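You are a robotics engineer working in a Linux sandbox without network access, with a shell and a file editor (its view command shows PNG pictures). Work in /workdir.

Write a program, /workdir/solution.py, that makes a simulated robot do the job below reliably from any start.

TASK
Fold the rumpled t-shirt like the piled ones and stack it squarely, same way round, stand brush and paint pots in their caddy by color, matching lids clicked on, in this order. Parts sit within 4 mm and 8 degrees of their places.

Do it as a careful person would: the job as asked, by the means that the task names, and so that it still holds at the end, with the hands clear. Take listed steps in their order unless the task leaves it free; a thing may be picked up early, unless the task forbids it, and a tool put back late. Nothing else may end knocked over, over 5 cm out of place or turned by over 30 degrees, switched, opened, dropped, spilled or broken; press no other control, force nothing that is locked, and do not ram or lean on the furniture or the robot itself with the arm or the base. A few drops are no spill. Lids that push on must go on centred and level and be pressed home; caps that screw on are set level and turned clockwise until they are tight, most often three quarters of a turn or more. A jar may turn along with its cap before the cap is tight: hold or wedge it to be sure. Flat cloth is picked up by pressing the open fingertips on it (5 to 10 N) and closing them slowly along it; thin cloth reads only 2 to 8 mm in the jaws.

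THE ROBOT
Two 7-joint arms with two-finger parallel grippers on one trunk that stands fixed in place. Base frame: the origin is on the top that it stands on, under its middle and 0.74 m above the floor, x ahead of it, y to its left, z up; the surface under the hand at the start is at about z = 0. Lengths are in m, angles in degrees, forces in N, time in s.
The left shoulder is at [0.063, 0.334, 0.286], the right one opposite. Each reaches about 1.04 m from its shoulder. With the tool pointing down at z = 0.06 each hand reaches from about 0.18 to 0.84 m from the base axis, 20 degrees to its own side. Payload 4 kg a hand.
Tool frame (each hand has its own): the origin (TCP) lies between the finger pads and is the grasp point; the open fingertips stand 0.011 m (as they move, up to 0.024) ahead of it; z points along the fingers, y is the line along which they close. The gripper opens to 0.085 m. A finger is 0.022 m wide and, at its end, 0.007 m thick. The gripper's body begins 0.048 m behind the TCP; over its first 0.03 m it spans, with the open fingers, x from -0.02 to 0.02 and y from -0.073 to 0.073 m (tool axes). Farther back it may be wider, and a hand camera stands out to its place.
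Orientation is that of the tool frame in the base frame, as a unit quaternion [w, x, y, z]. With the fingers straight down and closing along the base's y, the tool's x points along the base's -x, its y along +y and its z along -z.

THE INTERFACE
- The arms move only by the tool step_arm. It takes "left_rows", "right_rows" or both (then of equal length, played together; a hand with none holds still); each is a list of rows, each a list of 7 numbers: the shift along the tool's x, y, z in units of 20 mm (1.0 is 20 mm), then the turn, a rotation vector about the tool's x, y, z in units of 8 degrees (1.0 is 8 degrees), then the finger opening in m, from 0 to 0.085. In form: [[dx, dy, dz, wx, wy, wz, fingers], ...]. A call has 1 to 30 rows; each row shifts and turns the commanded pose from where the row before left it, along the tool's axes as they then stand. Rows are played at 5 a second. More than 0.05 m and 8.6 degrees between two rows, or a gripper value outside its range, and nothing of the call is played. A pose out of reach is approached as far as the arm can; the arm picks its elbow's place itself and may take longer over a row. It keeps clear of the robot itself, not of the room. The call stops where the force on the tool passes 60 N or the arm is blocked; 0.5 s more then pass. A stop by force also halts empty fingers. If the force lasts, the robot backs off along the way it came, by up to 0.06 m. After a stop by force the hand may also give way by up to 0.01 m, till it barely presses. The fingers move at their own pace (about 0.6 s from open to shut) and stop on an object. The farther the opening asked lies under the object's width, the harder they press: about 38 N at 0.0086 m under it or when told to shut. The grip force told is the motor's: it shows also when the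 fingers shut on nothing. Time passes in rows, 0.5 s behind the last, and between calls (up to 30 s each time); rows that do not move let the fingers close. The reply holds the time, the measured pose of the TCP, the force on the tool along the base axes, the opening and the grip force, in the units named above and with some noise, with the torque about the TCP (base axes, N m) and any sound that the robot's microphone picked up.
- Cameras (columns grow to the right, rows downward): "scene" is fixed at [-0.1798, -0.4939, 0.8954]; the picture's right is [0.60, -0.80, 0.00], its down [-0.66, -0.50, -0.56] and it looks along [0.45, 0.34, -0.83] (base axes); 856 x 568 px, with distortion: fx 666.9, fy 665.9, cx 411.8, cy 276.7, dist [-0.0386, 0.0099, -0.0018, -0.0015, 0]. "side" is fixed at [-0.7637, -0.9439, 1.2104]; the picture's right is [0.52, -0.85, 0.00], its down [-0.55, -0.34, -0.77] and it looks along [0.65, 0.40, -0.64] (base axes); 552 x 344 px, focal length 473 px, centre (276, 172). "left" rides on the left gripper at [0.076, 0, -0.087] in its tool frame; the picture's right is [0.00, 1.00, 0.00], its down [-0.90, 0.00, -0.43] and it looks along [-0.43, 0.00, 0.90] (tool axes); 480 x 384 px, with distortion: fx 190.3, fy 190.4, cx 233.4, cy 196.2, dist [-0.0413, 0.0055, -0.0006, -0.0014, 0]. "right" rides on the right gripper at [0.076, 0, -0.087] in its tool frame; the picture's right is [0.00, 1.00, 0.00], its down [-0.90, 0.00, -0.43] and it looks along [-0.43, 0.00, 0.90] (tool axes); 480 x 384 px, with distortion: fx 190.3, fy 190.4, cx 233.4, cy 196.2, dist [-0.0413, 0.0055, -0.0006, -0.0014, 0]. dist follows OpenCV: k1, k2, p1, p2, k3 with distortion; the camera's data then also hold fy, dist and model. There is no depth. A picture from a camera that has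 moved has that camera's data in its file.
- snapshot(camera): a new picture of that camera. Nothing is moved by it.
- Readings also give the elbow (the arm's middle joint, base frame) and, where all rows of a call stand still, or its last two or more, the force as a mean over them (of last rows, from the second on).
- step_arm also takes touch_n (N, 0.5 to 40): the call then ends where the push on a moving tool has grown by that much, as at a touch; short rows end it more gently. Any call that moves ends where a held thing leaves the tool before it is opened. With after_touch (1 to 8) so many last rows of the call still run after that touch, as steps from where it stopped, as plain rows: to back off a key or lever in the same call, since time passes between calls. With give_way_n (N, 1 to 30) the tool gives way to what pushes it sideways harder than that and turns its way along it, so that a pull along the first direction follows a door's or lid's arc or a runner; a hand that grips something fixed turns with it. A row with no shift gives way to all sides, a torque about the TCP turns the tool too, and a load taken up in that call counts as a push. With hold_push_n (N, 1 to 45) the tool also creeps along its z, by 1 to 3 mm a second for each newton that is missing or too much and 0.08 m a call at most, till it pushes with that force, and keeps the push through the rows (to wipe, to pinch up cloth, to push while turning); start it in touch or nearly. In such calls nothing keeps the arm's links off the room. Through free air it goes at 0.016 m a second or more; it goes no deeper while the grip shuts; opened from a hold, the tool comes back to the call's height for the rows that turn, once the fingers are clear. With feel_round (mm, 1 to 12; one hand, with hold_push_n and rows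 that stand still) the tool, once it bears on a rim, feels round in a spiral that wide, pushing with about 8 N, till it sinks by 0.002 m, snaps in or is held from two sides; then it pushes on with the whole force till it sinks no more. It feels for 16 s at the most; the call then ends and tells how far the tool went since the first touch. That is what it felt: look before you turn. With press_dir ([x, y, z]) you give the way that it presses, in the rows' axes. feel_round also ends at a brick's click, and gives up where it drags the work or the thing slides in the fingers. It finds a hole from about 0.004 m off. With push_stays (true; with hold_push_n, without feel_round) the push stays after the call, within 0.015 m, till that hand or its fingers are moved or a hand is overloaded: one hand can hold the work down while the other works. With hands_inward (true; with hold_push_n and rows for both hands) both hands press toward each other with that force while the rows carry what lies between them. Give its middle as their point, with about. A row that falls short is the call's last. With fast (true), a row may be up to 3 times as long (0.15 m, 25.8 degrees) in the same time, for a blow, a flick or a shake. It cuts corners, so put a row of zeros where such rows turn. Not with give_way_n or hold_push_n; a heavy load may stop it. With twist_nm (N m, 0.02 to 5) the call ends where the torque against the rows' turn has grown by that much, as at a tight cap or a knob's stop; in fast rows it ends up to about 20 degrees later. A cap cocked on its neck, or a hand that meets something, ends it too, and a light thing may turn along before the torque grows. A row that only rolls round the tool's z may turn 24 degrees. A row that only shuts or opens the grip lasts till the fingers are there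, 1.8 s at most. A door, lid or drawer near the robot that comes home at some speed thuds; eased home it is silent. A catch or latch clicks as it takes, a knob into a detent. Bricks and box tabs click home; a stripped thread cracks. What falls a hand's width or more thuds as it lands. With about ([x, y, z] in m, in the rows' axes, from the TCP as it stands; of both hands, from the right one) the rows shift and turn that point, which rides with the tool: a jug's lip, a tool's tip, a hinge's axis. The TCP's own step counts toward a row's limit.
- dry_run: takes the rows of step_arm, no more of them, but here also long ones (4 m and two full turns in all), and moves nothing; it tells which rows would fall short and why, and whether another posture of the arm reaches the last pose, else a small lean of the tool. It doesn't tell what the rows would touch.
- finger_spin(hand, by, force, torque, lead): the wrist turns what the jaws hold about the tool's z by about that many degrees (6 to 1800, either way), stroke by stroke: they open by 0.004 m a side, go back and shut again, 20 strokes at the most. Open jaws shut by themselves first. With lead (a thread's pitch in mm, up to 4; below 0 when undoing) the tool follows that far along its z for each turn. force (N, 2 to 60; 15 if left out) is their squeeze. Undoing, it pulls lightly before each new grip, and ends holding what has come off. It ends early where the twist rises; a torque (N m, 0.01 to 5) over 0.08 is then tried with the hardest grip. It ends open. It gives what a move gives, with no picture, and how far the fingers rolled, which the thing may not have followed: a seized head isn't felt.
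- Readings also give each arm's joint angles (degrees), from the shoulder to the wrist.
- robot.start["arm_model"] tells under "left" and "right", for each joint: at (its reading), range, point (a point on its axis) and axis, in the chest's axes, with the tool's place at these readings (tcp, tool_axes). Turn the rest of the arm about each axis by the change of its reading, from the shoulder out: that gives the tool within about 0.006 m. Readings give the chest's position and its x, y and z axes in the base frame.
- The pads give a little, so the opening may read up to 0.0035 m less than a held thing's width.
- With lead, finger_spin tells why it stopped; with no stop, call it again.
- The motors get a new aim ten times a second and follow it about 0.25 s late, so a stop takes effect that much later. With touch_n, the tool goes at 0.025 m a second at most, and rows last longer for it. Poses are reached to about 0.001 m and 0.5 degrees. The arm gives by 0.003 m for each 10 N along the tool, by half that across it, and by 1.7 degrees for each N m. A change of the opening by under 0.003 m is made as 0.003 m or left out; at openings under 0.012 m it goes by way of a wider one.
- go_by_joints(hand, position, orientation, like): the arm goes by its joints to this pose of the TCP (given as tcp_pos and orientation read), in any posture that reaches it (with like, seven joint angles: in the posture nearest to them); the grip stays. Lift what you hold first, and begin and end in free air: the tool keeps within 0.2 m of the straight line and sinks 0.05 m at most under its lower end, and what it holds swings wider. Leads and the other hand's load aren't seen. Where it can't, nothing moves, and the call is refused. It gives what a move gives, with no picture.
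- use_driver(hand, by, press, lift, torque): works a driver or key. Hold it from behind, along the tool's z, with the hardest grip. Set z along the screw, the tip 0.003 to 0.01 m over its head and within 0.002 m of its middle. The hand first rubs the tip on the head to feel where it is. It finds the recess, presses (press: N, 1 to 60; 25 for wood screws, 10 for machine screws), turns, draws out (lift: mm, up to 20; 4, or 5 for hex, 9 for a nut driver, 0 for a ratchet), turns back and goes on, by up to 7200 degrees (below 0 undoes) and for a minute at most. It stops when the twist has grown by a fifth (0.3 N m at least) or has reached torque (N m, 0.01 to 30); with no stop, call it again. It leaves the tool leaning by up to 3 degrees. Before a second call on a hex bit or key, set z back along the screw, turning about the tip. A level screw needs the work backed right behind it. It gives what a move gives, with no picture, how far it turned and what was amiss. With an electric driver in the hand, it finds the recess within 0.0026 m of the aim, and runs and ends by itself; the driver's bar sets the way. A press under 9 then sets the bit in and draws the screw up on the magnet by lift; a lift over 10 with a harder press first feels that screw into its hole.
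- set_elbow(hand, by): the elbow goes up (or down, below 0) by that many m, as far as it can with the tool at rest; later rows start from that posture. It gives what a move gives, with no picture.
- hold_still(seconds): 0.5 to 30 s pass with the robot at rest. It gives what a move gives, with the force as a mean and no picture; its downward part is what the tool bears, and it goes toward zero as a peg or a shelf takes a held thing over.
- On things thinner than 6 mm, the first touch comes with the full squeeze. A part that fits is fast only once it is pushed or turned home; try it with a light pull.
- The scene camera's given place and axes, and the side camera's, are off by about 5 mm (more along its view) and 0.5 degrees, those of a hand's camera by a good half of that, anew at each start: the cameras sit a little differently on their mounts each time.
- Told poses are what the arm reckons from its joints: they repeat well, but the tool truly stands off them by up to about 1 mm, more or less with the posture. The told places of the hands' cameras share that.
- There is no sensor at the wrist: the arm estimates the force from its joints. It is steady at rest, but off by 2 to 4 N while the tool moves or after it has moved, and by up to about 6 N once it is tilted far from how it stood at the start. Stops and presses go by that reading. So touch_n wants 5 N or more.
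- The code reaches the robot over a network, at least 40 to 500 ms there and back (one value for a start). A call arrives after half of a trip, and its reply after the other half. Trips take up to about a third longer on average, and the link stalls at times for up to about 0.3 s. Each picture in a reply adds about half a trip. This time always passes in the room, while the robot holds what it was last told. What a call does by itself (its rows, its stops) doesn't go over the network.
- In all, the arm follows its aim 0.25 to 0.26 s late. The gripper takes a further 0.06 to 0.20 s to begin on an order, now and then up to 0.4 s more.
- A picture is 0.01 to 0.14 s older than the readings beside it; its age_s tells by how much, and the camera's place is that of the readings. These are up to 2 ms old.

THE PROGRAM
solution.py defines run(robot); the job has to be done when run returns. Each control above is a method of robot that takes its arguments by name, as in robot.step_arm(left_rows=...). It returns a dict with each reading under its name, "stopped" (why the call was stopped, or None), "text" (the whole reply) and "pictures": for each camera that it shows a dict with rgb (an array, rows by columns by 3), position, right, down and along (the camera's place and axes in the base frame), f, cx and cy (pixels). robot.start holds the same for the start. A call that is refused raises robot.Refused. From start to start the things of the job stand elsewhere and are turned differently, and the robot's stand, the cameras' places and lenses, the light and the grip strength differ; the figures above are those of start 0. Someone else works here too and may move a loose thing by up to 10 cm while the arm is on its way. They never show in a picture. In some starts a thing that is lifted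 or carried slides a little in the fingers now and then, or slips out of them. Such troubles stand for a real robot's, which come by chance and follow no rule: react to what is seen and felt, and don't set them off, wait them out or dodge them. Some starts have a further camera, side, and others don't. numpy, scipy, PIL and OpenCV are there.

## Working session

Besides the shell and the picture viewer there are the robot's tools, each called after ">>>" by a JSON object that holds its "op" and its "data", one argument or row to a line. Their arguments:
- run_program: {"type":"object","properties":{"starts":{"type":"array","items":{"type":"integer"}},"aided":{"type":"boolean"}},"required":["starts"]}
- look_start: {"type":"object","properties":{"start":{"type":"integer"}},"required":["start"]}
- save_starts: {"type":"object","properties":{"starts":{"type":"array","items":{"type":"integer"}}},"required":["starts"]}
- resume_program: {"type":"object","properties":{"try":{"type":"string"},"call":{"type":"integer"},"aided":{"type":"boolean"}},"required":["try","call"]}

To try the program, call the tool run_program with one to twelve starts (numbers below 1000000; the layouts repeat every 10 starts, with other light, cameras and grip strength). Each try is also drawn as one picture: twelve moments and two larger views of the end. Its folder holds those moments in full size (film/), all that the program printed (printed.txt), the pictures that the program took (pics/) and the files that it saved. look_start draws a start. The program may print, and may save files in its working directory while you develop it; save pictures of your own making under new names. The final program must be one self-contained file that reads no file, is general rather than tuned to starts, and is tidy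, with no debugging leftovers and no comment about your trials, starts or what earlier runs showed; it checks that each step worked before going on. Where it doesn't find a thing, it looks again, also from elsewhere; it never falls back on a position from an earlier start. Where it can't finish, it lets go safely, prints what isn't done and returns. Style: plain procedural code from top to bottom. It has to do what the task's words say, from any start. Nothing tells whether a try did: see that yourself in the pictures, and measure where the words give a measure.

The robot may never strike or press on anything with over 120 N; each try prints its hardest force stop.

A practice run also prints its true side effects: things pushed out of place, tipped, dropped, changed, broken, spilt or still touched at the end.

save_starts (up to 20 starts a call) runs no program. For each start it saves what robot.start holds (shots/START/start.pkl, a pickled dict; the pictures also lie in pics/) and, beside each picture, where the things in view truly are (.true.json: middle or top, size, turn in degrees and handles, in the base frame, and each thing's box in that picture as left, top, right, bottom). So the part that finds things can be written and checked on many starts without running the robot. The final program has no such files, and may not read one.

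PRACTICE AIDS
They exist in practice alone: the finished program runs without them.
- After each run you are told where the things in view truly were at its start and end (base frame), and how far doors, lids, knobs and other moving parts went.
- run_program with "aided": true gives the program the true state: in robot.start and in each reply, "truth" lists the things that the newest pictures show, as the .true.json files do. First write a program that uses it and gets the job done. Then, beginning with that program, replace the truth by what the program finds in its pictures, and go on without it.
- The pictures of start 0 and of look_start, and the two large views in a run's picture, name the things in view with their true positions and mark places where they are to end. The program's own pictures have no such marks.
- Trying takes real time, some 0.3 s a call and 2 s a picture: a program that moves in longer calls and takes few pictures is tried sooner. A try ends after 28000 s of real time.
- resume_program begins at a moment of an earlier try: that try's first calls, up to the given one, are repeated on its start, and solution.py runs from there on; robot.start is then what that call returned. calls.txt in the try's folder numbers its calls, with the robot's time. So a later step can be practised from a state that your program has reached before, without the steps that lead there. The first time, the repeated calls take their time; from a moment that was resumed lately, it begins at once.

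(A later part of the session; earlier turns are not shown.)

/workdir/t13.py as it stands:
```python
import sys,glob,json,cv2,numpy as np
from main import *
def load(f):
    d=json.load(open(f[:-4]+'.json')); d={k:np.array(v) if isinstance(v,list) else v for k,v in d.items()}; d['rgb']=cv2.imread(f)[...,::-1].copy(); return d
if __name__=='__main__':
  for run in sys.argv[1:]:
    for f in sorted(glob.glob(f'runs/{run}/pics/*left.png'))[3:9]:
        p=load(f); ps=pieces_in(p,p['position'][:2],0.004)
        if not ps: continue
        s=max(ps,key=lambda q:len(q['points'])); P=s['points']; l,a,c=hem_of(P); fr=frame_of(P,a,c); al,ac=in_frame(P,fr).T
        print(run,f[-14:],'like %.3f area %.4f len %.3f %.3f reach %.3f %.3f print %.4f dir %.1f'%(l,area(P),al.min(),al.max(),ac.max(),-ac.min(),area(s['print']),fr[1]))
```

>>> {"op": "run_program", "data": {
  "starts": [173,174,175,176,177,178,179,180,181,182,187,189]
}}

```text
start 173: the program ran to its end; ended at 368 s after 186 calls; force stops 0; side effects: none; picture: runs/055_start173/film.png
truly, at the start (base frame, m): purple t-shirt middle [0.14, -0.169, 0.032], its own corners (two of the hem, then the upper outer ends) [[0.094, -0.251, 0.004], [0.162, -0.201, 0.001], [0.242, -0.167, 0.003], [0.052, -0.134, 0.009]], the middle of its top edge [0.165, -0.082, 0.01], 22% lying open; orange paint pot middle [0.364, -0.506, 0.028], turned -45.0 degrees; black paint pot middle [0.415, -0.556, 0.028], turned -45.0 degrees; green paint pot middle [0.313, -0.455, 0.028], turned -45.0 degrees; stencil brush middle [0.272, -0.598, 0.042], turned -45.0 degrees; orange pot lid middle [0.37, -0.607, 0.012], turned -45.0 degrees; black pot lid middle [0.262, -0.5, 0.012], turned -45.0 degrees; green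 pot lid middle [0.316, -0.554, 0.012], turned -45.0 degrees; paint board middle [0.357, -0.513, 0.003], turned -45.0 degrees
truly, at the end (base frame, m): purple t-shirt middle [-0.174, 0.058, 0.055], its own corners (two of the hem, then the upper outer ends) [[-0.155, 0.135, 0.046], [-0.087, 0.064, 0.048], [-0.116, 0.028, 0.061], [-0.186, 0.078, 0.049]], the middle of its top edge [-0.098, 0.138, 0.042], 29% lying open; orange paint pot middle [0.383, -0.385, 0.034], turned -45.0 degrees; black paint pot middle [0.422, -0.425, 0.034], turned -45.0 degrees; green paint pot middle [0.462, -0.464, 0.034], turned -45.0 degrees; stencil brush middle [0.495, -0.5, 0.046], turned -36.0 degrees; orange pot lid middle [0.383, -0.385, 0.055], turned -46.0 degrees; black pot lid middle [0.422, -0.425, 0.055], turned -46.0 degrees; green pot lid middle [0.462, -0.464, 0.055], turned -45.0 degrees; paint caddy middle [0.431, -0.443, 0.018], turned -45.0 degrees; paint board middle [0.358, -0.513, 0.003], turned -45.0 degrees; folded purple t-shirt middle [-0.159, 0.073, 0.03], turned -47.0 degrees; folded purple t-shirt middle [-0.158, 0.08, 0.01], turned -50.0 degrees

start 174: the program ran to its end; ended at 373 s after 189 calls; force stops 0; side effects: none; picture: runs/055_start174/film.png
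truly, at the start (base frame, m): purple t-shirt middle [0.14, -0.169, 0.032], its own corners (two of the hem, then the upper outer ends) [[0.094, -0.251, 0.004], [0.162, -0.201, 0.001], [0.242, -0.167, 0.003], [0.052, -0.134, 0.009]], the middle of its top edge [0.165, -0.082, 0.01], 22% lying open; orange paint pot middle [0.364, -0.506, 0.028], turned -45.0 degrees; black paint pot middle [0.415, -0.556, 0.028], turned -45.0 degrees; green paint pot middle [0.313, -0.455, 0.028], turned -45.0 degrees; stencil brush middle [0.272, -0.598, 0.042], turned -45.0 degrees; orange pot lid middle [0.37, -0.607, 0.012], turned -45.0 degrees; black pot lid middle [0.262, -0.5, 0.012], turned -45.0 degrees; green pot lid middle [0.316, -0.554, 0.012], turned -45.0 degrees; paint board middle [0.357, -0.513, 0.003], turned -45.0 degrees
truly, at the end (base frame, m): purple t-shirt middle [-0.084, 0.181, 0.055], its own corners (two of the hem, then the upper outer ends) [[-0.037, 0.26, 0.051], [-0.005, 0.2, 0.049], [-0.039, 0.153, 0.053], [-0.091, 0.196, 0.045]], the middle of its top edge [-0.004, 0.248, 0.042], 27% lying open; orange paint pot middle [0.381, -0.385, 0.034], turned -45.0 degrees; black paint pot middle [0.42, -0.425, 0.034], turned -46.0 degrees; green paint pot middle [0.459, -0.464, 0.034], turned -46.0 degrees; stencil brush middle [0.493, -0.5, 0.046], turned -36.0 degrees; orange pot lid middle [0.381, -0.385, 0.055], turned -47.0 degrees; black pot lid middle [0.42, -0.425, 0.055], turned -48.0 degrees; green pot lid middle [0.459, -0.464, 0.055], turned -48.0 degrees; paint caddy middle [0.429, -0.443, 0.018], turned -45.0 degrees; paint board middle [0.358, -0.513, 0.003], turned -45.0 degrees; folded purple t-shirt middle [-0.064, 0.188, 0.03],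 turned -52.0 degrees; folded purple t-shirt middle [-0.063, 0.194, 0.01], turned -54.0 degrees; red tape gun middle [-0.253, 0.428, 0.029], turned 55.0 degrees

start 175: the program ran to its end; ended at 407 s after 189 calls; force stops 0; side effects: none; picture: runs/055_start175/film.png
truly, at the start (base frame, m): purple t-shirt middle [0.14, -0.099, 0.032], its own corners (two of the hem, then the upper outer ends) [[0.094, -0.18, 0.004], [0.162, -0.13, 0.001], [0.242, -0.096, 0.003], [0.052, -0.063, 0.009]], the middle of its top edge [0.165, -0.012, 0.01], 22% lying open; orange paint pot middle [0.364, -0.435, 0.028], turned -45.0 degrees; black paint pot middle [0.415, -0.486, 0.028], turned -45.0 degrees; green paint pot middle [0.313, -0.384, 0.028], turned -45.0 degrees; stencil brush middle [0.272, -0.527, 0.042], turned -45.0 degrees; orange pot lid middle [0.37, -0.537, 0.012], turned -45.0 degrees; black pot lid middle [0.262, -0.429, 0.012], turned -45.0 degrees; green pot lid middle [0.316, -0.483, 0.012], turned -45.0 degrees; paint board middle [0.357, -0.442, 0.003], turned -45.0 degrees; paint caddy middle [0.428, -0.371, 0.018], turned -45.0 degrees; orange napkin middle [0.737, -0.148, 0.014], its own corners [[0.801, -0.157, 0.001], [0.782, -0.065, 0.004], [0.633, -0.167, 0.001], [0.773, -0.258, 0.001]], 34% lying open
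truly, at the end (base frame, m): purple t-shirt middle [-0.103, 0.184, 0.053], its own corners (two of the hem, then the upper outer ends) [[-0.048, 0.286, 0.05], [0.005, 0.142, 0.046], [-0.04, 0.146, 0.051], [-0.085, 0.191, 0.053]], the middle of its top edge [-0.006, 0.213, 0.042], 31% lying open; orange paint pot middle [0.381, -0.313, 0.034], turned -42.0 degrees; black paint pot middle [0.42, -0.353, 0.034], turned -43.0 degrees; green paint pot middle [0.459, -0.393, 0.034], turned -42.0 degrees; stencil brush middle [0.493, -0.428, 0.046], turned -34.0 degrees; orange pot lid middle [0.381, -0.313, 0.055], turned -40.0 degrees; black pot lid middle [0.42, -0.353, 0.055], turned -41.0 degrees; green pot lid middle [0.459, -0.393, 0.055], turned -41.0 degrees; paint caddy middle [0.429, -0.371, 0.018], turned -45.0 degrees; paint board middle [0.358, -0.442, 0.003], turned -45.0 degrees; folded purple t-shirt middle [-0.093, 0.192, 0.03], turned -69.0 degrees; folded purple t-shirt middle [-0.092, 0.195, 0.01], turned -72.0 degrees; red tape gun middle [-0.253, 0.499, 0.029], turned 55.0 degrees

start 176: the program ran to its end; ended at 420 s after 197 calls; force stops 0; side effects: none; picture: runs/055_start176/film.png
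truly, at the start (base frame, m): purple t-shirt middle [0.175, -0.134, 0.032], its own corners (two of the hem, then the upper outer ends) [[0.129, -0.216, 0.004], [0.197, -0.165, 0.001], [0.278, -0.132, 0.003], [0.088, -0.099, 0.009]], the middle of its top edge [0.2, -0.047, 0.01], 22% lying open; orange paint pot middle [0.4, -0.47, 0.028], turned -45.0 degrees; black paint pot middle [0.45, -0.521, 0.028], turned -45.0 degrees; green paint pot middle [0.349, -0.419, 0.028], turned -45.0 degrees; stencil brush middle [0.308, -0.562, 0.042], turned -45.0 degrees; orange pot lid middle [0.405, -0.572, 0.012], turned -45.0 degrees; black pot lid middle [0.298, -0.465, 0.012], turned -45.0 degrees; green pot lid middle [0.351, -0.518, 0.012], turned -45.0 degrees; paint board middle [0.392, -0.477, 0.003], turned -45.0 degrees; paint caddy middle [0.463, -0.407, 0.018], turned -45.0 degrees
truly, at the end (base frame, m): purple t-shirt middle [-0.106, 0.167, 0.056], its own corners (two of the hem, then the upper outer ends) [[-0.087, 0.259, 0.049], [-0.055, 0.188, 0.048], [-0.035, 0.152, 0.055], [-0.099, 0.182, 0.064]], the middle of its top edge [-0.044, 0.252, 0.042], 30% lying open; orange paint pot middle [0.417, -0.349, 0.034], turned -45.0 degrees; black paint pot middle [0.456, -0.388, 0.034], turned -46.0 degrees; green paint pot middle [0.495, -0.429, 0.034], turned -45.0 degrees; stencil brush middle [0.53, -0.463, 0.046], turned -41.0 degrees; orange pot lid middle [0.417, -0.349, 0.055], turned -45.0 degrees; black pot lid middle [0.456, -0.388, 0.055], turned -44.0 degrees; green pot lid middle [0.495, -0.429, 0.055], turned -45.0 degrees; paint caddy middle [0.465, -0.407, 0.018], turned -45.0 degrees; paint board middle [0.393, -0.477, 0.003], turned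 -45.0 degrees; folded purple t-shirt middle [-0.097, 0.174, 0.03], turned -37.0 degrees; folded purple t-shirt middle [-0.1, 0.184, 0.01], turned -39.0 degrees; red tape gun middle [-0.217, 0.463, 0.029], turned 55.0 degrees
truly, parts that move: brown carton right bottom flap turns from 90 (shut) to 0 (open) degrees: -0 at the start, -0 to -0 on the way, -0 at the end

start 177: the program ran to its end; ended at 381 s after 192 calls; force stops 0; side effects: none; picture: runs/055_start177/film.png
truly, at the start (base frame, m): purple t-shirt middle [0.069, -0.169, 0.032], its own corners (two of the hem, then the upper outer ends) [[0.023, -0.251, 0.004], [0.091, -0.201, 0.001], [0.172, -0.167, 0.003], [-0.018, -0.134, 0.009]], the middle of its top edge [0.094, -0.082, 0.01], 22% lying open; orange paint pot middle [0.293, -0.506, 0.028], turned -45.0 degrees; black paint pot middle [0.344, -0.556, 0.028], turned -45.0 degrees; green paint pot middle [0.243, -0.455, 0.028], turned -45.0 degrees; stencil brush middle [0.202, -0.598, 0.042], turned -45.0 degrees; orange pot lid middle [0.299, -0.607, 0.012], turned -45.0 degrees; black pot lid middle [0.192, -0.5, 0.012], turned -45.0 degrees; green pot lid middle [0.245, -0.554, 0.012], turned -45.0 degrees; orange napkin middle [0.666, -0.219, 0.014], its own corners [[0.731, -0.228, 0.001], [0.711, -0.136, 0.004], [0.562, -0.237, 0.001], [0.702, -0.329, 0.001]], 34% lying open
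truly, at the end (base frame, m): purple t-shirt middle [-0.13, 0.123, 0.054], its own corners (two of the hem, then the upper outer ends) [[-0.137, 0.234, 0.044], [-0.043, 0.171, 0.051], [-0.09, 0.138, 0.048], [-0.155, 0.14, 0.048]], the middle of its top edge [-0.062, 0.199, 0.042], 29% lying open; orange paint pot middle [0.311, -0.384, 0.034], turned -46.0 degrees; black paint pot middle [0.35, -0.424, 0.034], turned -46.0 degrees; green paint pot middle [0.389, -0.464, 0.034], turned -45.0 degrees; stencil brush middle [0.423, -0.498, 0.046], turned -26.0 degrees; orange pot lid middle [0.311, -0.384, 0.055], turned -39.0 degrees; black pot lid middle [0.35, -0.424, 0.055], turned -36.0 degrees; green pot lid middle [0.389, -0.464, 0.055], turned -37.0 degrees; paint caddy middle [0.359, -0.443, 0.018], turned -45.0 degrees; paint board middle [0.287, -0.513, 0.003], turned -45.0 degrees; folded purple t-shirt middle [-0.121, 0.128, 0.03], turned -36.0 degrees; folded purple t-shirt middle [-0.124, 0.138, 0.01], turned -39.0 degrees; red tape gun middle [-0.323, 0.428, 0.029], turned 55.0 degrees

start 178: the program ran to its end; ended at 377 s after 189 calls; force stops 0; side effects: none; picture: runs/055_start178/film.png
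truly, at the start (base frame, m): purple t-shirt middle [0.14, -0.099, 0.032], its own corners (two of the hem, then the upper outer ends) [[0.094, -0.18, 0.004], [0.162, -0.13, 0.001], [0.242, -0.096, 0.003], [0.052, -0.063, 0.009]], the middle of its top edge [0.165, -0.012, 0.01], 22% lying open; orange paint pot middle [0.364, -0.435, 0.028], turned -45.0 degrees; black paint pot middle [0.415, -0.486, 0.028], turned -45.0 degrees; green paint pot middle [0.313, -0.384, 0.028], turned -45.0 degrees; stencil brush middle [0.272, -0.527, 0.042], turned -45.0 degrees; orange pot lid middle [0.37, -0.537, 0.012], turned -45.0 degrees; black pot lid middle [0.262, -0.429, 0.012], turned -45.0 degrees; green pot lid middle [0.316, -0.483, 0.012], turned -45.0 degrees; paint caddy middle [0.428, -0.371, 0.018], turned -45.0 degrees; paint board middle [0.357, -0.442, 0.003], turned -45.0 degrees
truly, at the end (base frame, m): purple t-shirt middle [-0.096, 0.177, 0.054], its own corners (two of the hem, then the upper outer ends) [[-0.098, 0.261, 0.047], [-0.031, 0.222, 0.046], [-0.033, 0.216, 0.052], [-0.131, 0.2, 0.055]], the middle of its top edge [-0.033, 0.262, 0.036], 30% lying open; orange paint pot middle [0.379, -0.314, 0.034], turned -44.0 degrees; black paint pot middle [0.419, -0.354, 0.034], turned -45.0 degrees; green paint pot middle [0.458, -0.393, 0.034], turned -44.0 degrees; stencil brush middle [0.493, -0.427, 0.046], turned -34.0 degrees; orange pot lid middle [0.379, -0.314, 0.055], turned -42.0 degrees; black pot lid middle [0.419, -0.354, 0.055], turned -42.0 degrees; green pot lid middle [0.458, -0.393, 0.055], turned -41.0 degrees; paint caddy middle [0.429, -0.371, 0.018], turned -45.0 degrees; paint board middle [0.357, -0.442, 0.003], turned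 -45.0 degrees; folded purple t-shirt middle [-0.1, 0.181, 0.03], turned -31.0 degrees; folded purple t-shirt middle [-0.104, 0.191, 0.01], turned -34.0 degrees; red tape gun middle [-0.253, 0.499, 0.029], turned 55.0 degrees

start 179: the program ran to its end; ended at 371 s after 198 calls; force stops 0; side effects: none; picture: runs/055_start179/film.png
truly, at the start (base frame, m): purple t-shirt middle [0.069, -0.169, 0.032], its own corners (two of the hem, then the upper outer ends) [[0.023, -0.251, 0.004], [0.091, -0.201, 0.001], [0.172, -0.167, 0.003], [-0.018, -0.134, 0.009]], the middle of its top edge [0.094, -0.082, 0.01], 22% lying open; orange paint pot middle [0.293, -0.506, 0.028], turned -45.0 degrees; black paint pot middle [0.344, -0.556, 0.028], turned -45.0 degrees; green paint pot middle [0.243, -0.455, 0.028], turned -45.0 degrees; stencil brush middle [0.202, -0.598, 0.042], turned -45.0 degrees; orange pot lid middle [0.299, -0.607, 0.012], turned -45.0 degrees; black pot lid middle [0.192, -0.5, 0.012], turned -45.0 degrees; green pot lid middle [0.245, -0.554, 0.012], turned -45.0 degrees; orange napkin middle [0.666, -0.219, 0.014], its own corners [[0.731, -0.228, 0.001], [0.711, -0.136, 0.004], [0.562, -0.237, 0.001], [0.702, -0.329, 0.001]], 34% lying open; paint board middle [0.286, -0.513, 0.003], turned -45.0 degrees; paint caddy middle [0.357, -0.442, 0.018], turned -45.0 degrees
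truly, at the end (base frame, m): purple t-shirt middle [-0.113, 0.182, 0.054], its own corners (two of the hem, then the upper outer ends) [[-0.075, 0.266, 0.051], [-0.017, 0.205, 0.051], [-0.099, 0.192, 0.055], [-0.13, 0.203, 0.052]], the middle of its top edge [-0.036, 0.252, 0.042], 29% lying open; orange paint pot middle [0.308, -0.386, 0.034], turned -46.0 degrees; black paint pot middle [0.348, -0.426, 0.034], turned -46.0 degrees; green paint pot middle [0.386, -0.465, 0.034], turned -53.0 degrees; stencil brush middle [0.422, -0.499, 0.046], turned -23.0 degrees; orange pot lid middle [0.308, -0.386, 0.055], turned -39.0 degrees; black pot lid middle [0.348, -0.426, 0.055], turned -35.0 degrees; green pot lid middle [0.386, -0.465, 0.055], turned -37.0 degrees; paint caddy middle [0.358, -0.443, 0.018], turned -45.0 degrees; paint board middle [0.287, -0.513, 0.003], turned -45.0 degrees; folded purple t-shirt middle [-0.097, 0.186, 0.03], turned -47.0 degrees; folded purple t-shirt middle [-0.096, 0.193, 0.01], turned -50.0 degrees; red tape gun middle [-0.323, 0.428, 0.029], turned 55.0 degrees

start 180: the program ran to its end; ended at 354 s after 183 calls; force stops 0; side effects: none; picture: runs/055_start180/film.png
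truly, at the start (base frame, m): purple t-shirt middle [0.14, -0.099, 0.032], its own corners (two of the hem, then the upper outer ends) [[0.094, -0.18, 0.004], [0.162, -0.13, 0.001], [0.242, -0.096, 0.003], [0.052, -0.063, 0.009]], the middle of its top edge [0.165, -0.012, 0.01], 22% lying open; orange paint pot middle [0.364, -0.435, 0.028], turned -45.0 degrees; black paint pot middle [0.415, -0.486, 0.028], turned -45.0 degrees; green paint pot middle [0.313, -0.384, 0.028], turned -45.0 degrees; stencil brush middle [0.272, -0.527, 0.042], turned -45.0 degrees; orange pot lid middle [0.37, -0.537, 0.012], turned -45.0 degrees; black pot lid middle [0.262, -0.429, 0.012], turned -45.0 degrees; green pot lid middle [0.316, -0.483, 0.012], turned -45.0 degrees; paint caddy middle [0.428, -0.371, 0.018], turned -45.0 degrees; paint board middle [0.357, -0.442, 0.003], turned -45.0 degrees
truly, at the end (base frame, m): purple t-shirt middle [-0.112, 0.165, 0.053], its own corners (two of the hem, then the upper outer ends) [[-0.142, 0.245, 0.045], [-0.047, 0.212, 0.053], [-0.093, 0.193, 0.056], [-0.112, 0.185, 0.064]], the middle of its top edge [-0.05, 0.257, 0.042], 33% lying open; orange paint pot middle [0.38, -0.313, 0.034], turned -45.0 degrees; black paint pot middle [0.419, -0.354, 0.034], turned -45.0 degrees; green paint pot middle [0.459, -0.393, 0.034], turned -44.0 degrees; stencil brush middle [0.493, -0.428, 0.046], turned -33.0 degrees; orange pot lid middle [0.38, -0.313, 0.055], turned -42.0 degrees; black pot lid middle [0.419, -0.354, 0.055], turned -42.0 degrees; green pot lid middle [0.459, -0.393, 0.055], turned -43.0 degrees; paint caddy middle [0.429, -0.371, 0.018], turned -45.0 degrees; paint board middle [0.358, -0.442, 0.003], turned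 -45.0 degrees; folded purple t-shirt middle [-0.109, 0.174, 0.03], turned -25.0 degrees; folded purple t-shirt middle [-0.114, 0.183, 0.01], turned -28.0 degrees; red tape gun middle [-0.253, 0.499, 0.029], turned 55.0 degrees

start 181: the program ran to its end; ended at 374 s after 189 calls; force stops 0; side effects: none; picture: runs/055_start181/film.png
truly, at the start (base frame, m): purple t-shirt middle [0.104, -0.134, 0.032], its own corners (two of the hem, then the upper outer ends) [[0.059, -0.216, 0.004], [0.127, -0.165, 0.001], [0.207, -0.132, 0.003], [0.017, -0.099, 0.009]], the middle of its top edge [0.129, -0.047, 0.01], 22% lying open; orange paint pot middle [0.329, -0.47, 0.028], turned -45.0 degrees; black paint pot middle [0.38, -0.521, 0.028], turned -45.0 degrees; green paint pot middle [0.278, -0.419, 0.028], turned -45.0 degrees; stencil brush middle [0.237, -0.562, 0.042], turned -45.0 degrees; orange pot lid middle [0.334, -0.572, 0.012], turned -45.0 degrees; black pot lid middle [0.227, -0.465, 0.012], turned -45.0 degrees; green pot lid middle [0.281, -0.518, 0.012], turned -45.0 degrees; paint caddy middle [0.392, -0.407, 0.018], turned -45.0 degrees; paint board middle [0.322, -0.477, 0.003], turned -45.0 degrees; orange napkin middle [0.701, -0.183, 0.014], its own corners [[0.766, -0.192, 0.001], [0.746, -0.101, 0.004], [0.598, -0.202, 0.001], [0.738, -0.294, 0.001]], 34% lying open
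truly, at the end (base frame, m): purple t-shirt middle [-0.203, 0.058, 0.056], its own corners (two of the hem, then the upper outer ends) [[-0.184, 0.131, 0.043], [-0.154, 0.08, 0.05], [-0.121, 0.05, 0.042], [-0.185, 0.077, 0.057]], the middle of its top edge [-0.122, 0.136, 0.042], 29% lying open; orange paint pot middle [0.346, -0.348, 0.034], turned -46.0 degrees; black paint pot middle [0.385, -0.388, 0.034], turned -45.0 degrees; green paint pot middle [0.425, -0.428, 0.034], turned -46.0 degrees; stencil brush middle [0.459, -0.465, 0.046], turned -32.0 degrees; orange pot lid middle [0.346, -0.348, 0.055], turned -47.0 degrees; black pot lid middle [0.385, -0.388, 0.055], turned -47.0 degrees; green pot lid middle [0.425, -0.428, 0.055], turned -46.0 degrees; paint caddy middle [0.394, -0.407, 0.018], turned -45.0 degrees; paint board middle [0.322, -0.477, 0.003], turned -45.0 degrees; folded purple t-shirt middle [-0.186, 0.067, 0.03], turned -49.0 degrees; folded purple t-shirt middle [-0.185, 0.074, 0.01], turned -51.0 degrees

start 182: the program ran to its end; ended at 366 s after 190 calls; force stops 0; side effects: none; picture: runs/055_start182/film.png
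truly, at the start (base frame, m): purple t-shirt middle [0.069, -0.169, 0.032], its own corners (two of the hem, then the upper outer ends) [[0.023, -0.251, 0.004], [0.091, -0.201, 0.001], [0.172, -0.167, 0.003], [-0.018, -0.134, 0.009]], the middle of its top edge [0.094, -0.082, 0.01], 22% lying open; orange paint pot middle [0.293, -0.506, 0.028], turned -45.0 degrees; black paint pot middle [0.344, -0.556, 0.028], turned -45.0 degrees; green paint pot middle [0.243, -0.455, 0.028], turned -45.0 degrees; stencil brush middle [0.202, -0.598, 0.042], turned -45.0 degrees; orange pot lid middle [0.299, -0.607, 0.012], turned -45.0 degrees; black pot lid middle [0.192, -0.5, 0.012], turned -45.0 degrees; green pot lid middle [0.245, -0.554, 0.012], turned -45.0 degrees; orange napkin middle [0.666, -0.219, 0.014], its own corners [[0.731, -0.228, 0.001], [0.711, -0.136, 0.004], [0.562, -0.237, 0.001], [0.702, -0.329, 0.001]], 34% lying open; paint board middle [0.286, -0.513, 0.003], turned -45.0 degrees
truly, at the end (base frame, m): purple t-shirt middle [-0.108, 0.205, 0.055], its own corners (two of the hem, then the upper outer ends) [[-0.067, 0.32, 0.037], [-0.047, 0.212, 0.043], [-0.037, 0.173, 0.042], [-0.099, 0.199, 0.064]], the middle of its top edge [-0.011, 0.247, 0.043], 31% lying open; orange paint pot middle [0.31, -0.384, 0.034], turned -45.0 degrees; black paint pot middle [0.349, -0.425, 0.034], turned -45.0 degrees; green paint pot middle [0.389, -0.464, 0.034], turned -46.0 degrees; stencil brush middle [0.422, -0.499, 0.046], turned -26.0 degrees; orange pot lid middle [0.31, -0.384, 0.055], turned -40.0 degrees; black pot lid middle [0.349, -0.425, 0.055], turned -36.0 degrees; green pot lid middle [0.389, -0.464, 0.055], turned -38.0 degrees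; paint caddy middle [0.358, -0.443, 0.018], turned -45.0 degrees; paint board middle [0.287, -0.513, 0.003], turned -45.0 degrees; folded purple t-shirt middle [-0.094, 0.21, 0.03], turned -65.0 degrees; folded purple t-shirt middle [-0.094, 0.214, 0.01], turned -68.0 degrees; red tape gun middle [-0.323, 0.428, 0.029], turned 55.0 degrees

start 187: the program ran to its end; ended at 418 s after 217 calls; force stops 0; side effects: none; picture: runs/055_start187/film.png
truly, at the start (base frame, m): purple t-shirt middle [0.069, -0.169, 0.032], its own corners (two of the hem, then the upper outer ends) [[0.023, -0.251, 0.004], [0.091, -0.201, 0.001], [0.172, -0.167, 0.003], [-0.018, -0.134, 0.009]], the middle of its top edge [0.094, -0.082, 0.01], 22% lying open; orange paint pot middle [0.293, -0.506, 0.028], turned -45.0 degrees; black paint pot middle [0.344, -0.556, 0.028], turned -45.0 degrees; green paint pot middle [0.243, -0.455, 0.028], turned -45.0 degrees; stencil brush middle [0.202, -0.598, 0.042], turned -45.0 degrees; orange pot lid middle [0.299, -0.607, 0.012], turned -45.0 degrees; black pot lid middle [0.192, -0.5, 0.012], turned -45.0 degrees; green pot lid middle [0.245, -0.554, 0.012], turned -45.0 degrees; orange napkin middle [0.666, -0.219, 0.014], its own corners [[0.731, -0.228, 0.001], [0.711, -0.136, 0.004], [0.562, -0.237, 0.001], [0.702, -0.329, 0.001]], 34% lying open; paint board middle [0.286, -0.513, 0.003], turned -45.0 degrees
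truly, at the end (base frame, m): purple t-shirt middle [-0.118, 0.123, 0.055], its own corners (two of the hem, then the upper outer ends) [[-0.123, 0.218, 0.046], [-0.044, 0.15, 0.046], [-0.056, 0.136, 0.058], [-0.146, 0.157, 0.052]], the middle of its top edge [-0.052, 0.207, 0.035], 29% lying open; orange paint pot middle [0.308, -0.384, 0.034], turned -46.0 degrees; black paint pot middle [0.348, -0.425, 0.034], turned -48.0 degrees; green paint pot middle [0.388, -0.465, 0.034], turned -14.0 degrees; stencil brush middle [0.422, -0.5, 0.046], turned -22.0 degrees; orange pot lid middle [0.308, -0.384, 0.055], turned -39.0 degrees; black pot lid middle [0.348, -0.425, 0.055], turned -36.0 degrees; green pot lid middle [0.388, -0.465, 0.055], turned -38.0 degrees; paint caddy middle [0.358, -0.443, 0.018], turned -45.0 degrees; paint board middle [0.287, -0.513, 0.003], turned -45.0 degrees; folded purple t-shirt middle [-0.121, 0.128, 0.03], turned -36.0 degrees; folded purple t-shirt middle [-0.124, 0.138, 0.01], turned -39.0 degrees; red tape gun middle [-0.323, 0.428, 0.029], turned 55.0 degrees

start 189: the program ran to its end; ended at 402 s after 189 calls; force stops 0; side effects: none; picture: runs/055_start189/film.png
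truly, at the start (base frame, m): purple t-shirt middle [0.069, -0.169, 0.032], its own corners (two of the hem, then the upper outer ends) [[0.023, -0.251, 0.004], [0.091, -0.201, 0.001], [0.172, -0.167, 0.003], [-0.018, -0.134, 0.009]], the middle of its top edge [0.094, -0.082, 0.01], 22% lying open; orange paint pot middle [0.293, -0.506, 0.028], turned -45.0 degrees; black paint pot middle [0.344, -0.556, 0.028], turned -45.0 degrees; green paint pot middle [0.243, -0.455, 0.028], turned -45.0 degrees; stencil brush middle [0.202, -0.598, 0.042], turned -45.0 degrees; orange pot lid middle [0.299, -0.607, 0.012], turned -45.0 degrees; black pot lid middle [0.192, -0.5, 0.012], turned -45.0 degrees; green pot lid middle [0.245, -0.554, 0.012], turned -45.0 degrees; orange napkin middle [0.666, -0.219, 0.014], its own corners [[0.731, -0.228, 0.001], [0.711, -0.136, 0.004], [0.562, -0.237, 0.001], [0.702, -0.329, 0.001]], 34% lying open; paint board middle [0.286, -0.513, 0.003], turned -45.0 degrees
truly, at the end (base frame, m): purple t-shirt middle [-0.108, 0.183, 0.055], its own corners (two of the hem, then the upper outer ends) [[-0.094, 0.274, 0.045], [-0.039, 0.195, 0.056], [-0.052, 0.167, 0.054], [-0.09, 0.209, 0.054]], the middle of its top edge [-0.024, 0.251, 0.042], 30% lying open; orange paint pot middle [0.311, -0.384, 0.034], turned -45.0 degrees; black paint pot middle [0.351, -0.424, 0.034], turned -46.0 degrees; green paint pot middle [0.39, -0.464, 0.034], turned -46.0 degrees; stencil brush middle [0.424, -0.499, 0.046], turned -25.0 degrees; orange pot lid middle [0.311, -0.384, 0.055], turned -38.0 degrees; black pot lid middle [0.351, -0.424, 0.055], turned -36.0 degrees; green pot lid middle [0.39, -0.464, 0.055], turned -38.0 degrees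; paint caddy middle [0.359, -0.443, 0.018], turned -45.0 degrees; paint board middle [0.287, -0.513, 0.003], turned -45.0 degrees; folded purple t-shirt middle [-0.097, 0.186, 0.03], turned -47.0 degrees; folded purple t-shirt middle [-0.096, 0.193, 0.01], turned -50.0 degrees; red tape gun middle [-0.323, 0.428, 0.029], turned 55.0 degrees
```

```bash
cd /workdir; cat review.py; python3 review.py v/r.png runs/055_start*; grep -lE "Stopped" runs/055_*/printed.txt; grep -E "leant|REFUSED|SHORT|left the|FETCH|PUT_BACK" runs/055_*/log.txt | cut -c1-220 | head -40
```

```text
# usage: review.py out run... : package and final stack (in the bare pile's frame), from the pictures alone
import sys,re,glob,cv2,numpy as np
from t13 import *
def tile(p,fr,z,half=0.14):
    P=grid(fr[0],half,0.001,fr[1])[::-1,::-1]
    im=np.nan_to_num(sample(p,at_height(P,z),True)); return (im*min(2.2,200/np.percentile(im,80))).clip(0,255).astype(np.uint8).copy()
ims=[]
for run in sys.argv[2:]:
    ps=[load(f) for f in sorted(glob.glob(f'runs/{run}/pics/*left.png'))[1:]]
    pv=[i for i,p in enumerate(ps) if p['position'][0]<0.05 and p['position'][2]<0.41]
    if not pv: print(run,'no pile view',len(ps)); continue
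    i=pv[0]
    while i+1 in pv: i+=1
    pile=max([q for q in pieces_in(ps[i],(-0.13,0.15),PILE_TOP-0.008) if len(q['print'])],key=lambda q:len(q['points'])); fr=frame_of_pile(pile)
    p=ps[pv[-1]]; im=tile(p,fr,0.058)
    cv2.rectangle(im,(140-90,140-100),(140+90,140+100),(255,255,0),1); cv2.line(im,(140,0),(140,60),(0,255,255),1); cv2.putText(im,run.split('start')[1],(3,275),0,0.6,(255,0,0),2)
    st=max(pieces_in(p,fr[0],0.058),key=lambda q:len(q['points'])); o=in_frame(st['points'],fr); c=in_frame(st['creases'],fr)
    k=max(j for j in range(pv[-1]) if j not in pv); pk=max(pieces_in(ps[k],ps[k]['position'][:2],0.004),key=lambda q:len(q['points']) if q['points'].mean(0)[0]>0.1 else 0); f2=squared(pk['points'],-135)
    said=open(f'runs/{run}/printed.txt').read().strip()[-200:]
    print(run,'looks',len(ps),'pack',size_of(pk,f2).round(3),'stack',o.min(0).round(3),o.max(0).round(3),'print',in_frame(st['print'],fr).mean(0).round(3),'creases %.5f'%area(c[c[:,0]<0.03]),'right pics',len(glob.glob(f'runs/{run}/pics/*right.png')),said)
    ims.append(np.hstack([tile(ps[k],f2,0.012)[:,25:-25],im]))
C=3; ims+=[ims[0]*0]*(-len(ims)%C if len(ims)>C else 0)
cv2.imwrite(sys.argv[1],np.vstack([np.hstack(ims[i:i+C]) for i in range(0,len(ims),C)])[...,::-1])
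runs/055_start173 no pile view 0
runs/055_start174 no pile view 0
runs/055_start175 no pile view 0
runs/055_start176 no pile view 0
runs/055_start177 no pile view 0
runs/055_start178 no pile view 0
runs/055_start179 no pile view 0
runs/055_start180 no pile view 0
runs/055_start181 no pile view 0
runs/055_start182 no pile view 0
runs/055_start187 no pile view 0
runs/055_start189 no pile view 0
runs/055_start173/log.txt:#15 t=47.2 rt=810 {'hand': 'right', 'by': 0.2} r[0.4972, -0.3231, 0.2993] F[0.3, 1.2, 0.8] o=0.0296/0.1 q3=-18 ev=-0.12  ['right SHORT: row 1']
runs/055_start173/log.txt:#53 t=157.8 rt=1526 {'hand': 'left', 'by': 0.2} l[0.344, -0.1205, 0.3997] F[-2.6, 1.8, 0.9] o=0.0847/0.1 q3=-26 ev=0.27  ['left SHORT: row 1']
runs/055_start173/log.txt:#54 t=159.6 rt=1527 {'hand': 'left', 'by': 0.2} l[0.3437, -0.1205, 0.3985] F[-2.3, 1.1, 1.4] o=0.0847/0.0 q3=-6 ev=0.24  ['left SHORT: row 1']
runs/055_start174/log.txt:#52 t=153.6 rt=1478 {'hand': 'left', 'by': 0.2} l[0.3503, -0.1353, 0.3998] F[-0.2, 0.8, 0.9] o=0.0851/0.1 q3=-26 ev=0.27  ['left SHORT: row 1']
runs/055_start174/log.txt:#53 t=155.2 rt=1480 {'hand': 'left', 'by': 0.2} l[0.3503, -0.1353, 0.3998] F[0.6, 0.8, 0.8] o=0.0851/0.1 q3=-5 ev=0.24  ['left SHORT: row 1']
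runs/055_start175/log.txt:#5 t=12.3 rt=28 {'hand': 'right', 'by': 0.2} r[0.5399, -0.2853, 0.2992] F[0.5, 1.6, -0.3] o=0.0851/0.0 q3=-21 ev=-0.09  ['right SHORT: row 1']
runs/055_start175/log.txt:#16 t=50.4 rt=689 {'hand': 'right', 'by': 0.2} r[0.5394, -0.2849, 0.2994] F[1.6, 0.7, 1.3] o=0.0304/0.1 q3=-14 ev=-0.08  ['right SHORT: row 1']
runs/055_start175/log.txt:#42 t=139.5 rt=1511 {'hand': 'left', 'by': 0.2} l[0.3869, -0.1016, 0.3995] F[-2.3, 0.2, -2.2] o=0.0851/0.2 q3=26 ev=0.21  ['left SHORT: row 1']
runs/055_start175/log.txt:#43 t=140.6 rt=1511 {'hand': 'left', 'by': 0.2} l[0.387, -0.1016, 0.3995] F[-2.2, 0.3, -2.1] o=0.0851/0.0 q3=26 ev=0.21  ['left SHORT: row 1']
runs/055_start175/log.txt:#56 t=171.8 rt=1542 {'hand': 'left', 'by': 0.2} l[0.3934, -0.0979, 0.4016] F[-1.1, 0.9, -1.6] o=0.0851/0.0 q3=-27 ev=0.30  ['left SHORT: row 1']
runs/055_start175/log.txt:#57 t=173.4 rt=1544 {'hand': 'left', 'by': 0.2} l[0.3939, -0.0979, 0.4011] F[0.5, 1.3, -0.4] o=0.0851/0.1 q3=-10 ev=0.27  ['left SHORT: row 1']
runs/055_start176/log.txt:#65 t=202.7 rt=1793 {'hand': 'left', 'by': 0.2} l[0.4066, -0.1003, 0.3993] F[0.7, -0.7, -0.4] o=0.0848/0.1 q3=-25 ev=0.30  ['left SHORT: row 1']
runs/055_start177/log.txt:#5 t=12.9 rt=27 {'hand': 'right', 'by': 0.2} r[0.4646, -0.3555, 0.3004] F[-1.4, -0.2, -0.4] o=0.0851/0.1 q3=-11 ev=-0.14  ['right SHORT: row 1']
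runs/055_start177/log.txt:#35 t=110.2 rt=1229 {'hand': 'right', 'by': 0.2} r[0.4646, -0.3557, 0.2998] F[-1.8, -0.3, 1.0] o=0.0304/0.1 q3=-25 ev=-0.15  ['right SHORT: row 1']
runs/055_start177/log.txt:#36 t=111.3 rt=1230 {'hand': 'right', 'by': 0.2} r[0.4646, -0.3557, 0.2998] F[-1.8, -0.1, 1.1] o=0.0304/0.1 q3=-25 ev=-0.15  ['right SHORT: row 1']
runs/055_start177/log.txt:#43 t=130.2 rt=1378 {'hand': 'right', 'by': 0.2} r[0.4659, -0.355, 0.2982] F[-1.4, -1.0, -0.4] o=0.0304/0.0 q3=-29 ev=-0.16  ['right SHORT: row 1']
runs/055_start177/log.txt:#44 t=131.3 rt=1380 {'hand': 'right', 'by': 0.2} r[0.466, -0.355, 0.2981] F[-1.5, -0.9, -0.4] o=0.0304/0.0 q3=-29 ev=-0.16  ['right SHORT: row 1']
runs/055_start177/log.txt:#54 t=156.0 rt=1403 {'hand': 'left', 'by': 0.2} l[0.3156, -0.1696, 0.3987] F[-1.1, -0.4, 0.1] o=0.0851/0.0 q3=-21 ev=0.24  ['left SHORT: row 1']
runs/055_start177/log.txt:#55 t=157.0 rt=1404 {'hand': 'right', 'by': 0.2} r[0.4659, -0.3546, 0.2996] F[-2.9, -1.0, 0.7] o=0.0304/0.1 q3=-29 ev=-0.16  ['right SHORT: row 1']
runs/055_start177/log.txt:#56 t=158.2 rt=1405 {'hand': 'right', 'by': 0.2} r[0.4659, -0.3546, 0.2996] F[-2.8, -1.0, 0.7] o=0.0304/0.0 q3=-29 ev=-0.16  ['right SHORT: row 1']
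runs/055_start178/log.txt:#7 t=17.0 rt=68  l[0.0387, -0.0979, 0.0514] F[-1.0, -0.3, -0.5] o=0.0295/0.1 q3=28 ev=0.03 r[0.2325, -0.1021, 0.0386] F[-1.0, -0.7, 0.9] o=0.0295/0.1 q3=3 ev=0.01  ["left SHORT: row 19 (row 19: 
runs/055_start178/log.txt:#16 t=47.1 rt=752 {'hand': 'left', 'by': 0.2} l[0.4156, -0.0235, 0.4006] F[-0.6, -1.9, -1.0] o=0.0853/0.0 q3=26 ev=0.24  ['left SHORT: row 1']
runs/055_start178/log.txt:#17 t=48.0 rt=753 {'hand': 'left', 'by': 0.2} l[0.4156, -0.0235, 0.4007] F[-0.6, -1.7, -0.9] o=0.0853/0.1 q3=26 ev=0.24  ['left SHORT: row 1']
runs/055_start178/log.txt:#43 t=133.3 rt=1545 {'hand': 'left', 'by': 0.2} l[0.365, -0.0844, 0.4] F[-0.4, -1.3, 0.3] o=0.0853/0.0 q3=11 ev=0.23  ['left SHORT: row 1']
runs/055_start178/log.txt:#56 t=161.7 rt=1572 {'hand': 'left', 'by': 0.2} l[0.3812, -0.0786, 0.3978] F[0.0, -0.8, -0.5] o=0.0853/0.2 q3=-30 ev=0.31  ['left SHORT: row 1']
runs/055_start178/log.txt:#57 t=163.0 rt=1573 {'hand': 'left', 'by': 0.2} l[0.3811, -0.0785, 0.3977] F[-0.6, 0.2, 0.6] o=0.0853/0.0 q3=-18 ev=0.29  ['left SHORT: row 1']
runs/055_start179/log.txt:#5 t=11.9 rt=24 {'hand': 'right', 'by': 0.2} r[0.4624, -0.3561, 0.3007] F[-1.2, 1.0, -1.0] o=0.0853/0.0 q3=-23 ev=-0.15  ['right SHORT: row 1']
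runs/055_start179/log.txt:#16 t=43.2 rt=646 {'hand': 'right', 'by': 0.2} r[0.4646, -0.357, 0.2993] F[-0.3, -0.9, -0.1] o=0.0304/0.0 q3=-12 ev=-0.14  ['right SHORT: row 1']
runs/055_start179/log.txt:#54 t=150.4 rt=1529 {'hand': 'left', 'by': 0.2} l[0.3124, -0.1719, 0.3991] F[-0.4, 0.9, 2.1] o=0.0853/0.0 q3=-22 ev=0.25  ['left SHORT: row 1']
runs/055_start179/log.txt:#133 t=280.7 rt=1895  r[0.2843, -0.46, 0.126] F[-0.6, -0.3, 1.4] o=0.0/26.9 q3=-47 ev=-0.26 STOP stopped in row 5 (right hand): the held thing left the tool 
runs/055_start179/log.txt:PUT_BACK pot 2 [ 0.0017 -0.      0.0065] -> None
runs/055_start180/log.txt:#40 t=126.5 rt=1566 {'hand': 'left', 'by': 0.2} l[0.383, -0.096, 0.4] F[-0.2, 0.6, 1.2] o=0.0853/0.0 q3=6 ev=0.24  ['left SHORT: row 1']
runs/055_start180/log.txt:#50 t=151.4 rt=1590 {'hand': 'left', 'by': 0.2} l[0.3872, -0.0897, 0.3996] F[0.0, 1.3, 0.0] o=0.0853/0.1 q3=-26 ev=0.30  ['left SHORT: row 1']
runs/055_start180/log.txt:#51 t=152.8 rt=1592 {'hand': 'left', 'by': 0.2} l[0.3874, -0.0897, 0.3995] F[0.4, 1.1, 0.6] o=0.0853/0.0 q3=-11 ev=0.27  ['left SHORT: row 1']
runs/055_start181/log.txt:#40 t=128.5 rt=1492 {'hand': 'right', 'by': 0.2} r[0.4959, -0.3231, 0.3001] F[1.3, -1.7, -0.1] o=0.0301/0.0 q3=-26 ev=-0.13  ['right SHORT: row 1']
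runs/055_start181/log.txt:#41 t=129.4 rt=1493 {'hand': 'right', 'by': 0.2} r[0.4959, -0.3231, 0.3] F[1.0, -1.7, 0.1] o=0.0301/0.2 q3=-26 ev=-0.13  ['right SHORT: row 1']
runs/055_start181/log.txt:#54 t=158.4 rt=1519 {'hand': 'left', 'by': 0.2} l[0.3478, -0.1276, 0.3996] F[-0.9, -0.1, 0.5] o=0.0851/0.1 q3=-30 ev=0.28  ['left SHORT: row 1']
runs/055_start181/log.txt:#55 t=160.0 rt=1521 {'hand': 'left', 'by': 0.2} l[0.3479, -0.1276, 0.3995] F[-0.9, -0.1, 0.5] o=0.0851/0.1 q3=-30 ev=0.28  ['left SHORT: row 1']
runs/055_start181/log.txt:#56 t=160.9 rt=1521 {'hand': 'right', 'by': 0.2} r[0.4965, -0.324, 0.3002] F[1.2, -1.8, -0.5] o=0.0301/0.1 q3=-26 ev=-0.13  ['right SHORT: row 1']
runs/055_start181/log.txt:#57 t=161.9 rt=1522 {'hand': 'right', 'by': 0.2} r[0.4965, -0.324, 0.3002] F[1.3, -1.6, -0.4] o=0.0301/0.1 q3=-26 ev=-0.13  ['right SHORT: row 1']Traceback (most recent call last):
  File "/workdir/review.py", line 22, in <module>
    C=3; ims+=[ims[0]*0]*(-len(ims)%C if len(ims)>C else 0)
               ~~~^^^
IndexError: list index out of range
```

View /workdir/v/r.png

```text
The path /workdir/v/r.png does not exist. Please provide a valid path.
```

```bash
cd /workdir; python3 review.py v/r.png $(cd runs; ls -d 055_*); grep -E "leant|REFUSED|SHORT|left the|FETCH|PUT_BACK|STAND_UP" runs/055_*/log.txt | grep -v "'by'" | cut -c1-330 | head -30
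```

```text
055_start173 looks 12 pack [0.195 0.166] stack [-0.105 -0.084] [0.091 0.09 ] print [-0.046 -0.001] creases 0.00005 right pics 33 
055_start174 looks 12 pack [0.187 0.177] stack [-0.105 -0.075] [0.089 0.098] print [-0.051  0.004] creases 0.00000 right pics 35 
055_start175 looks 12 pack [0.193 0.182] stack [-0.106 -0.103] [0.094 0.097] print [-0.051 -0.005] creases 0.00000 right pics 33 
055_start176 looks 13 pack [0.192 0.184] stack [-0.099 -0.082] [0.099 0.095] print [-0.04   0.003] creases 0.00000 right pics 33 
055_start177 looks 11 pack [0.188 0.175] stack [-0.099 -0.085] [0.094 0.102] print [-0.049 -0.004] creases 0.00009 right pics 35 
055_start178 looks 12 pack [0.196 0.172] stack [-0.096 -0.093] [0.1  0.09] print [-0.033 -0.013] creases 0.00008 right pics 33 
055_start179 looks 12 pack [0.188 0.174] stack [-0.103 -0.079] [0.09  0.091] print [-0.051  0.012] creases 0.00000 right pics 36 
055_start180 looks 11 pack [0.191 0.182] stack [-0.103 -0.091] [0.101 0.1  ] print [-0.037 -0.009] creases 0.00003 right pics 33 
055_start181 looks 12 pack [0.193 0.168] stack [-0.106 -0.083] [0.097 0.103] print [-0.042 -0.   ] creases 0.00000 right pics 33 
055_start182 looks 12 pack [0.191 0.176] stack [-0.102 -0.088] [0.096 0.099] print [-0.039 -0.012] creases 0.00004 right pics 33 
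055_start187 looks 11 pack [0.197 0.17 ] stack [-0.093 -0.09 ] [0.095 0.09 ] print [-0.033 -0.009] creases 0.00016 right pics 42 
055_start189 looks 12 pack [0.192 0.169] stack [-0.098 -0.077] [0.096 0.097] print [-0.035  0.003] creases 0.00001 right pics 33 
runs/055_start178/log.txt:#7 t=17.0 rt=68  l[0.0387, -0.0979, 0.0514] F[-1.0, -0.3, -0.5] o=0.0295/0.1 q3=28 ev=0.03 r[0.2325, -0.1021, 0.0386] F[-1.0, -0.7, 0.9] o=0.0295/0.1 q3=3 ev=0.01  ["left SHORT: row 19 (row 19: the arm would meet the robot's body; short by 0.012 m and 0.0 degrees)"]
runs/055_start179/log.txt:#133 t=280.7 rt=1895  r[0.2843, -0.46, 0.126] F[-0.6, -0.3, 1.4] o=0.0/26.9 q3=-47 ev=-0.26 STOP stopped in row 5 (right hand): the held thing left the tool 
runs/055_start179/log.txt:PUT_BACK pot 2 [ 0.0017 -0.      0.0065] -> None
runs/055_start187/log.txt:#120 t=276.5 rt=1875  r[0.3445, -0.4969, 0.0997] F[0.1, -1.8, 0.5] o=0.0/25.9 q3=-38 ev=-0.24 STOP stopped in row 5 (right hand): the held thing left the tool 
runs/055_start187/log.txt:PUT_BACK pot 1 [ 0.0001 -0.      0.0061] -> None
```

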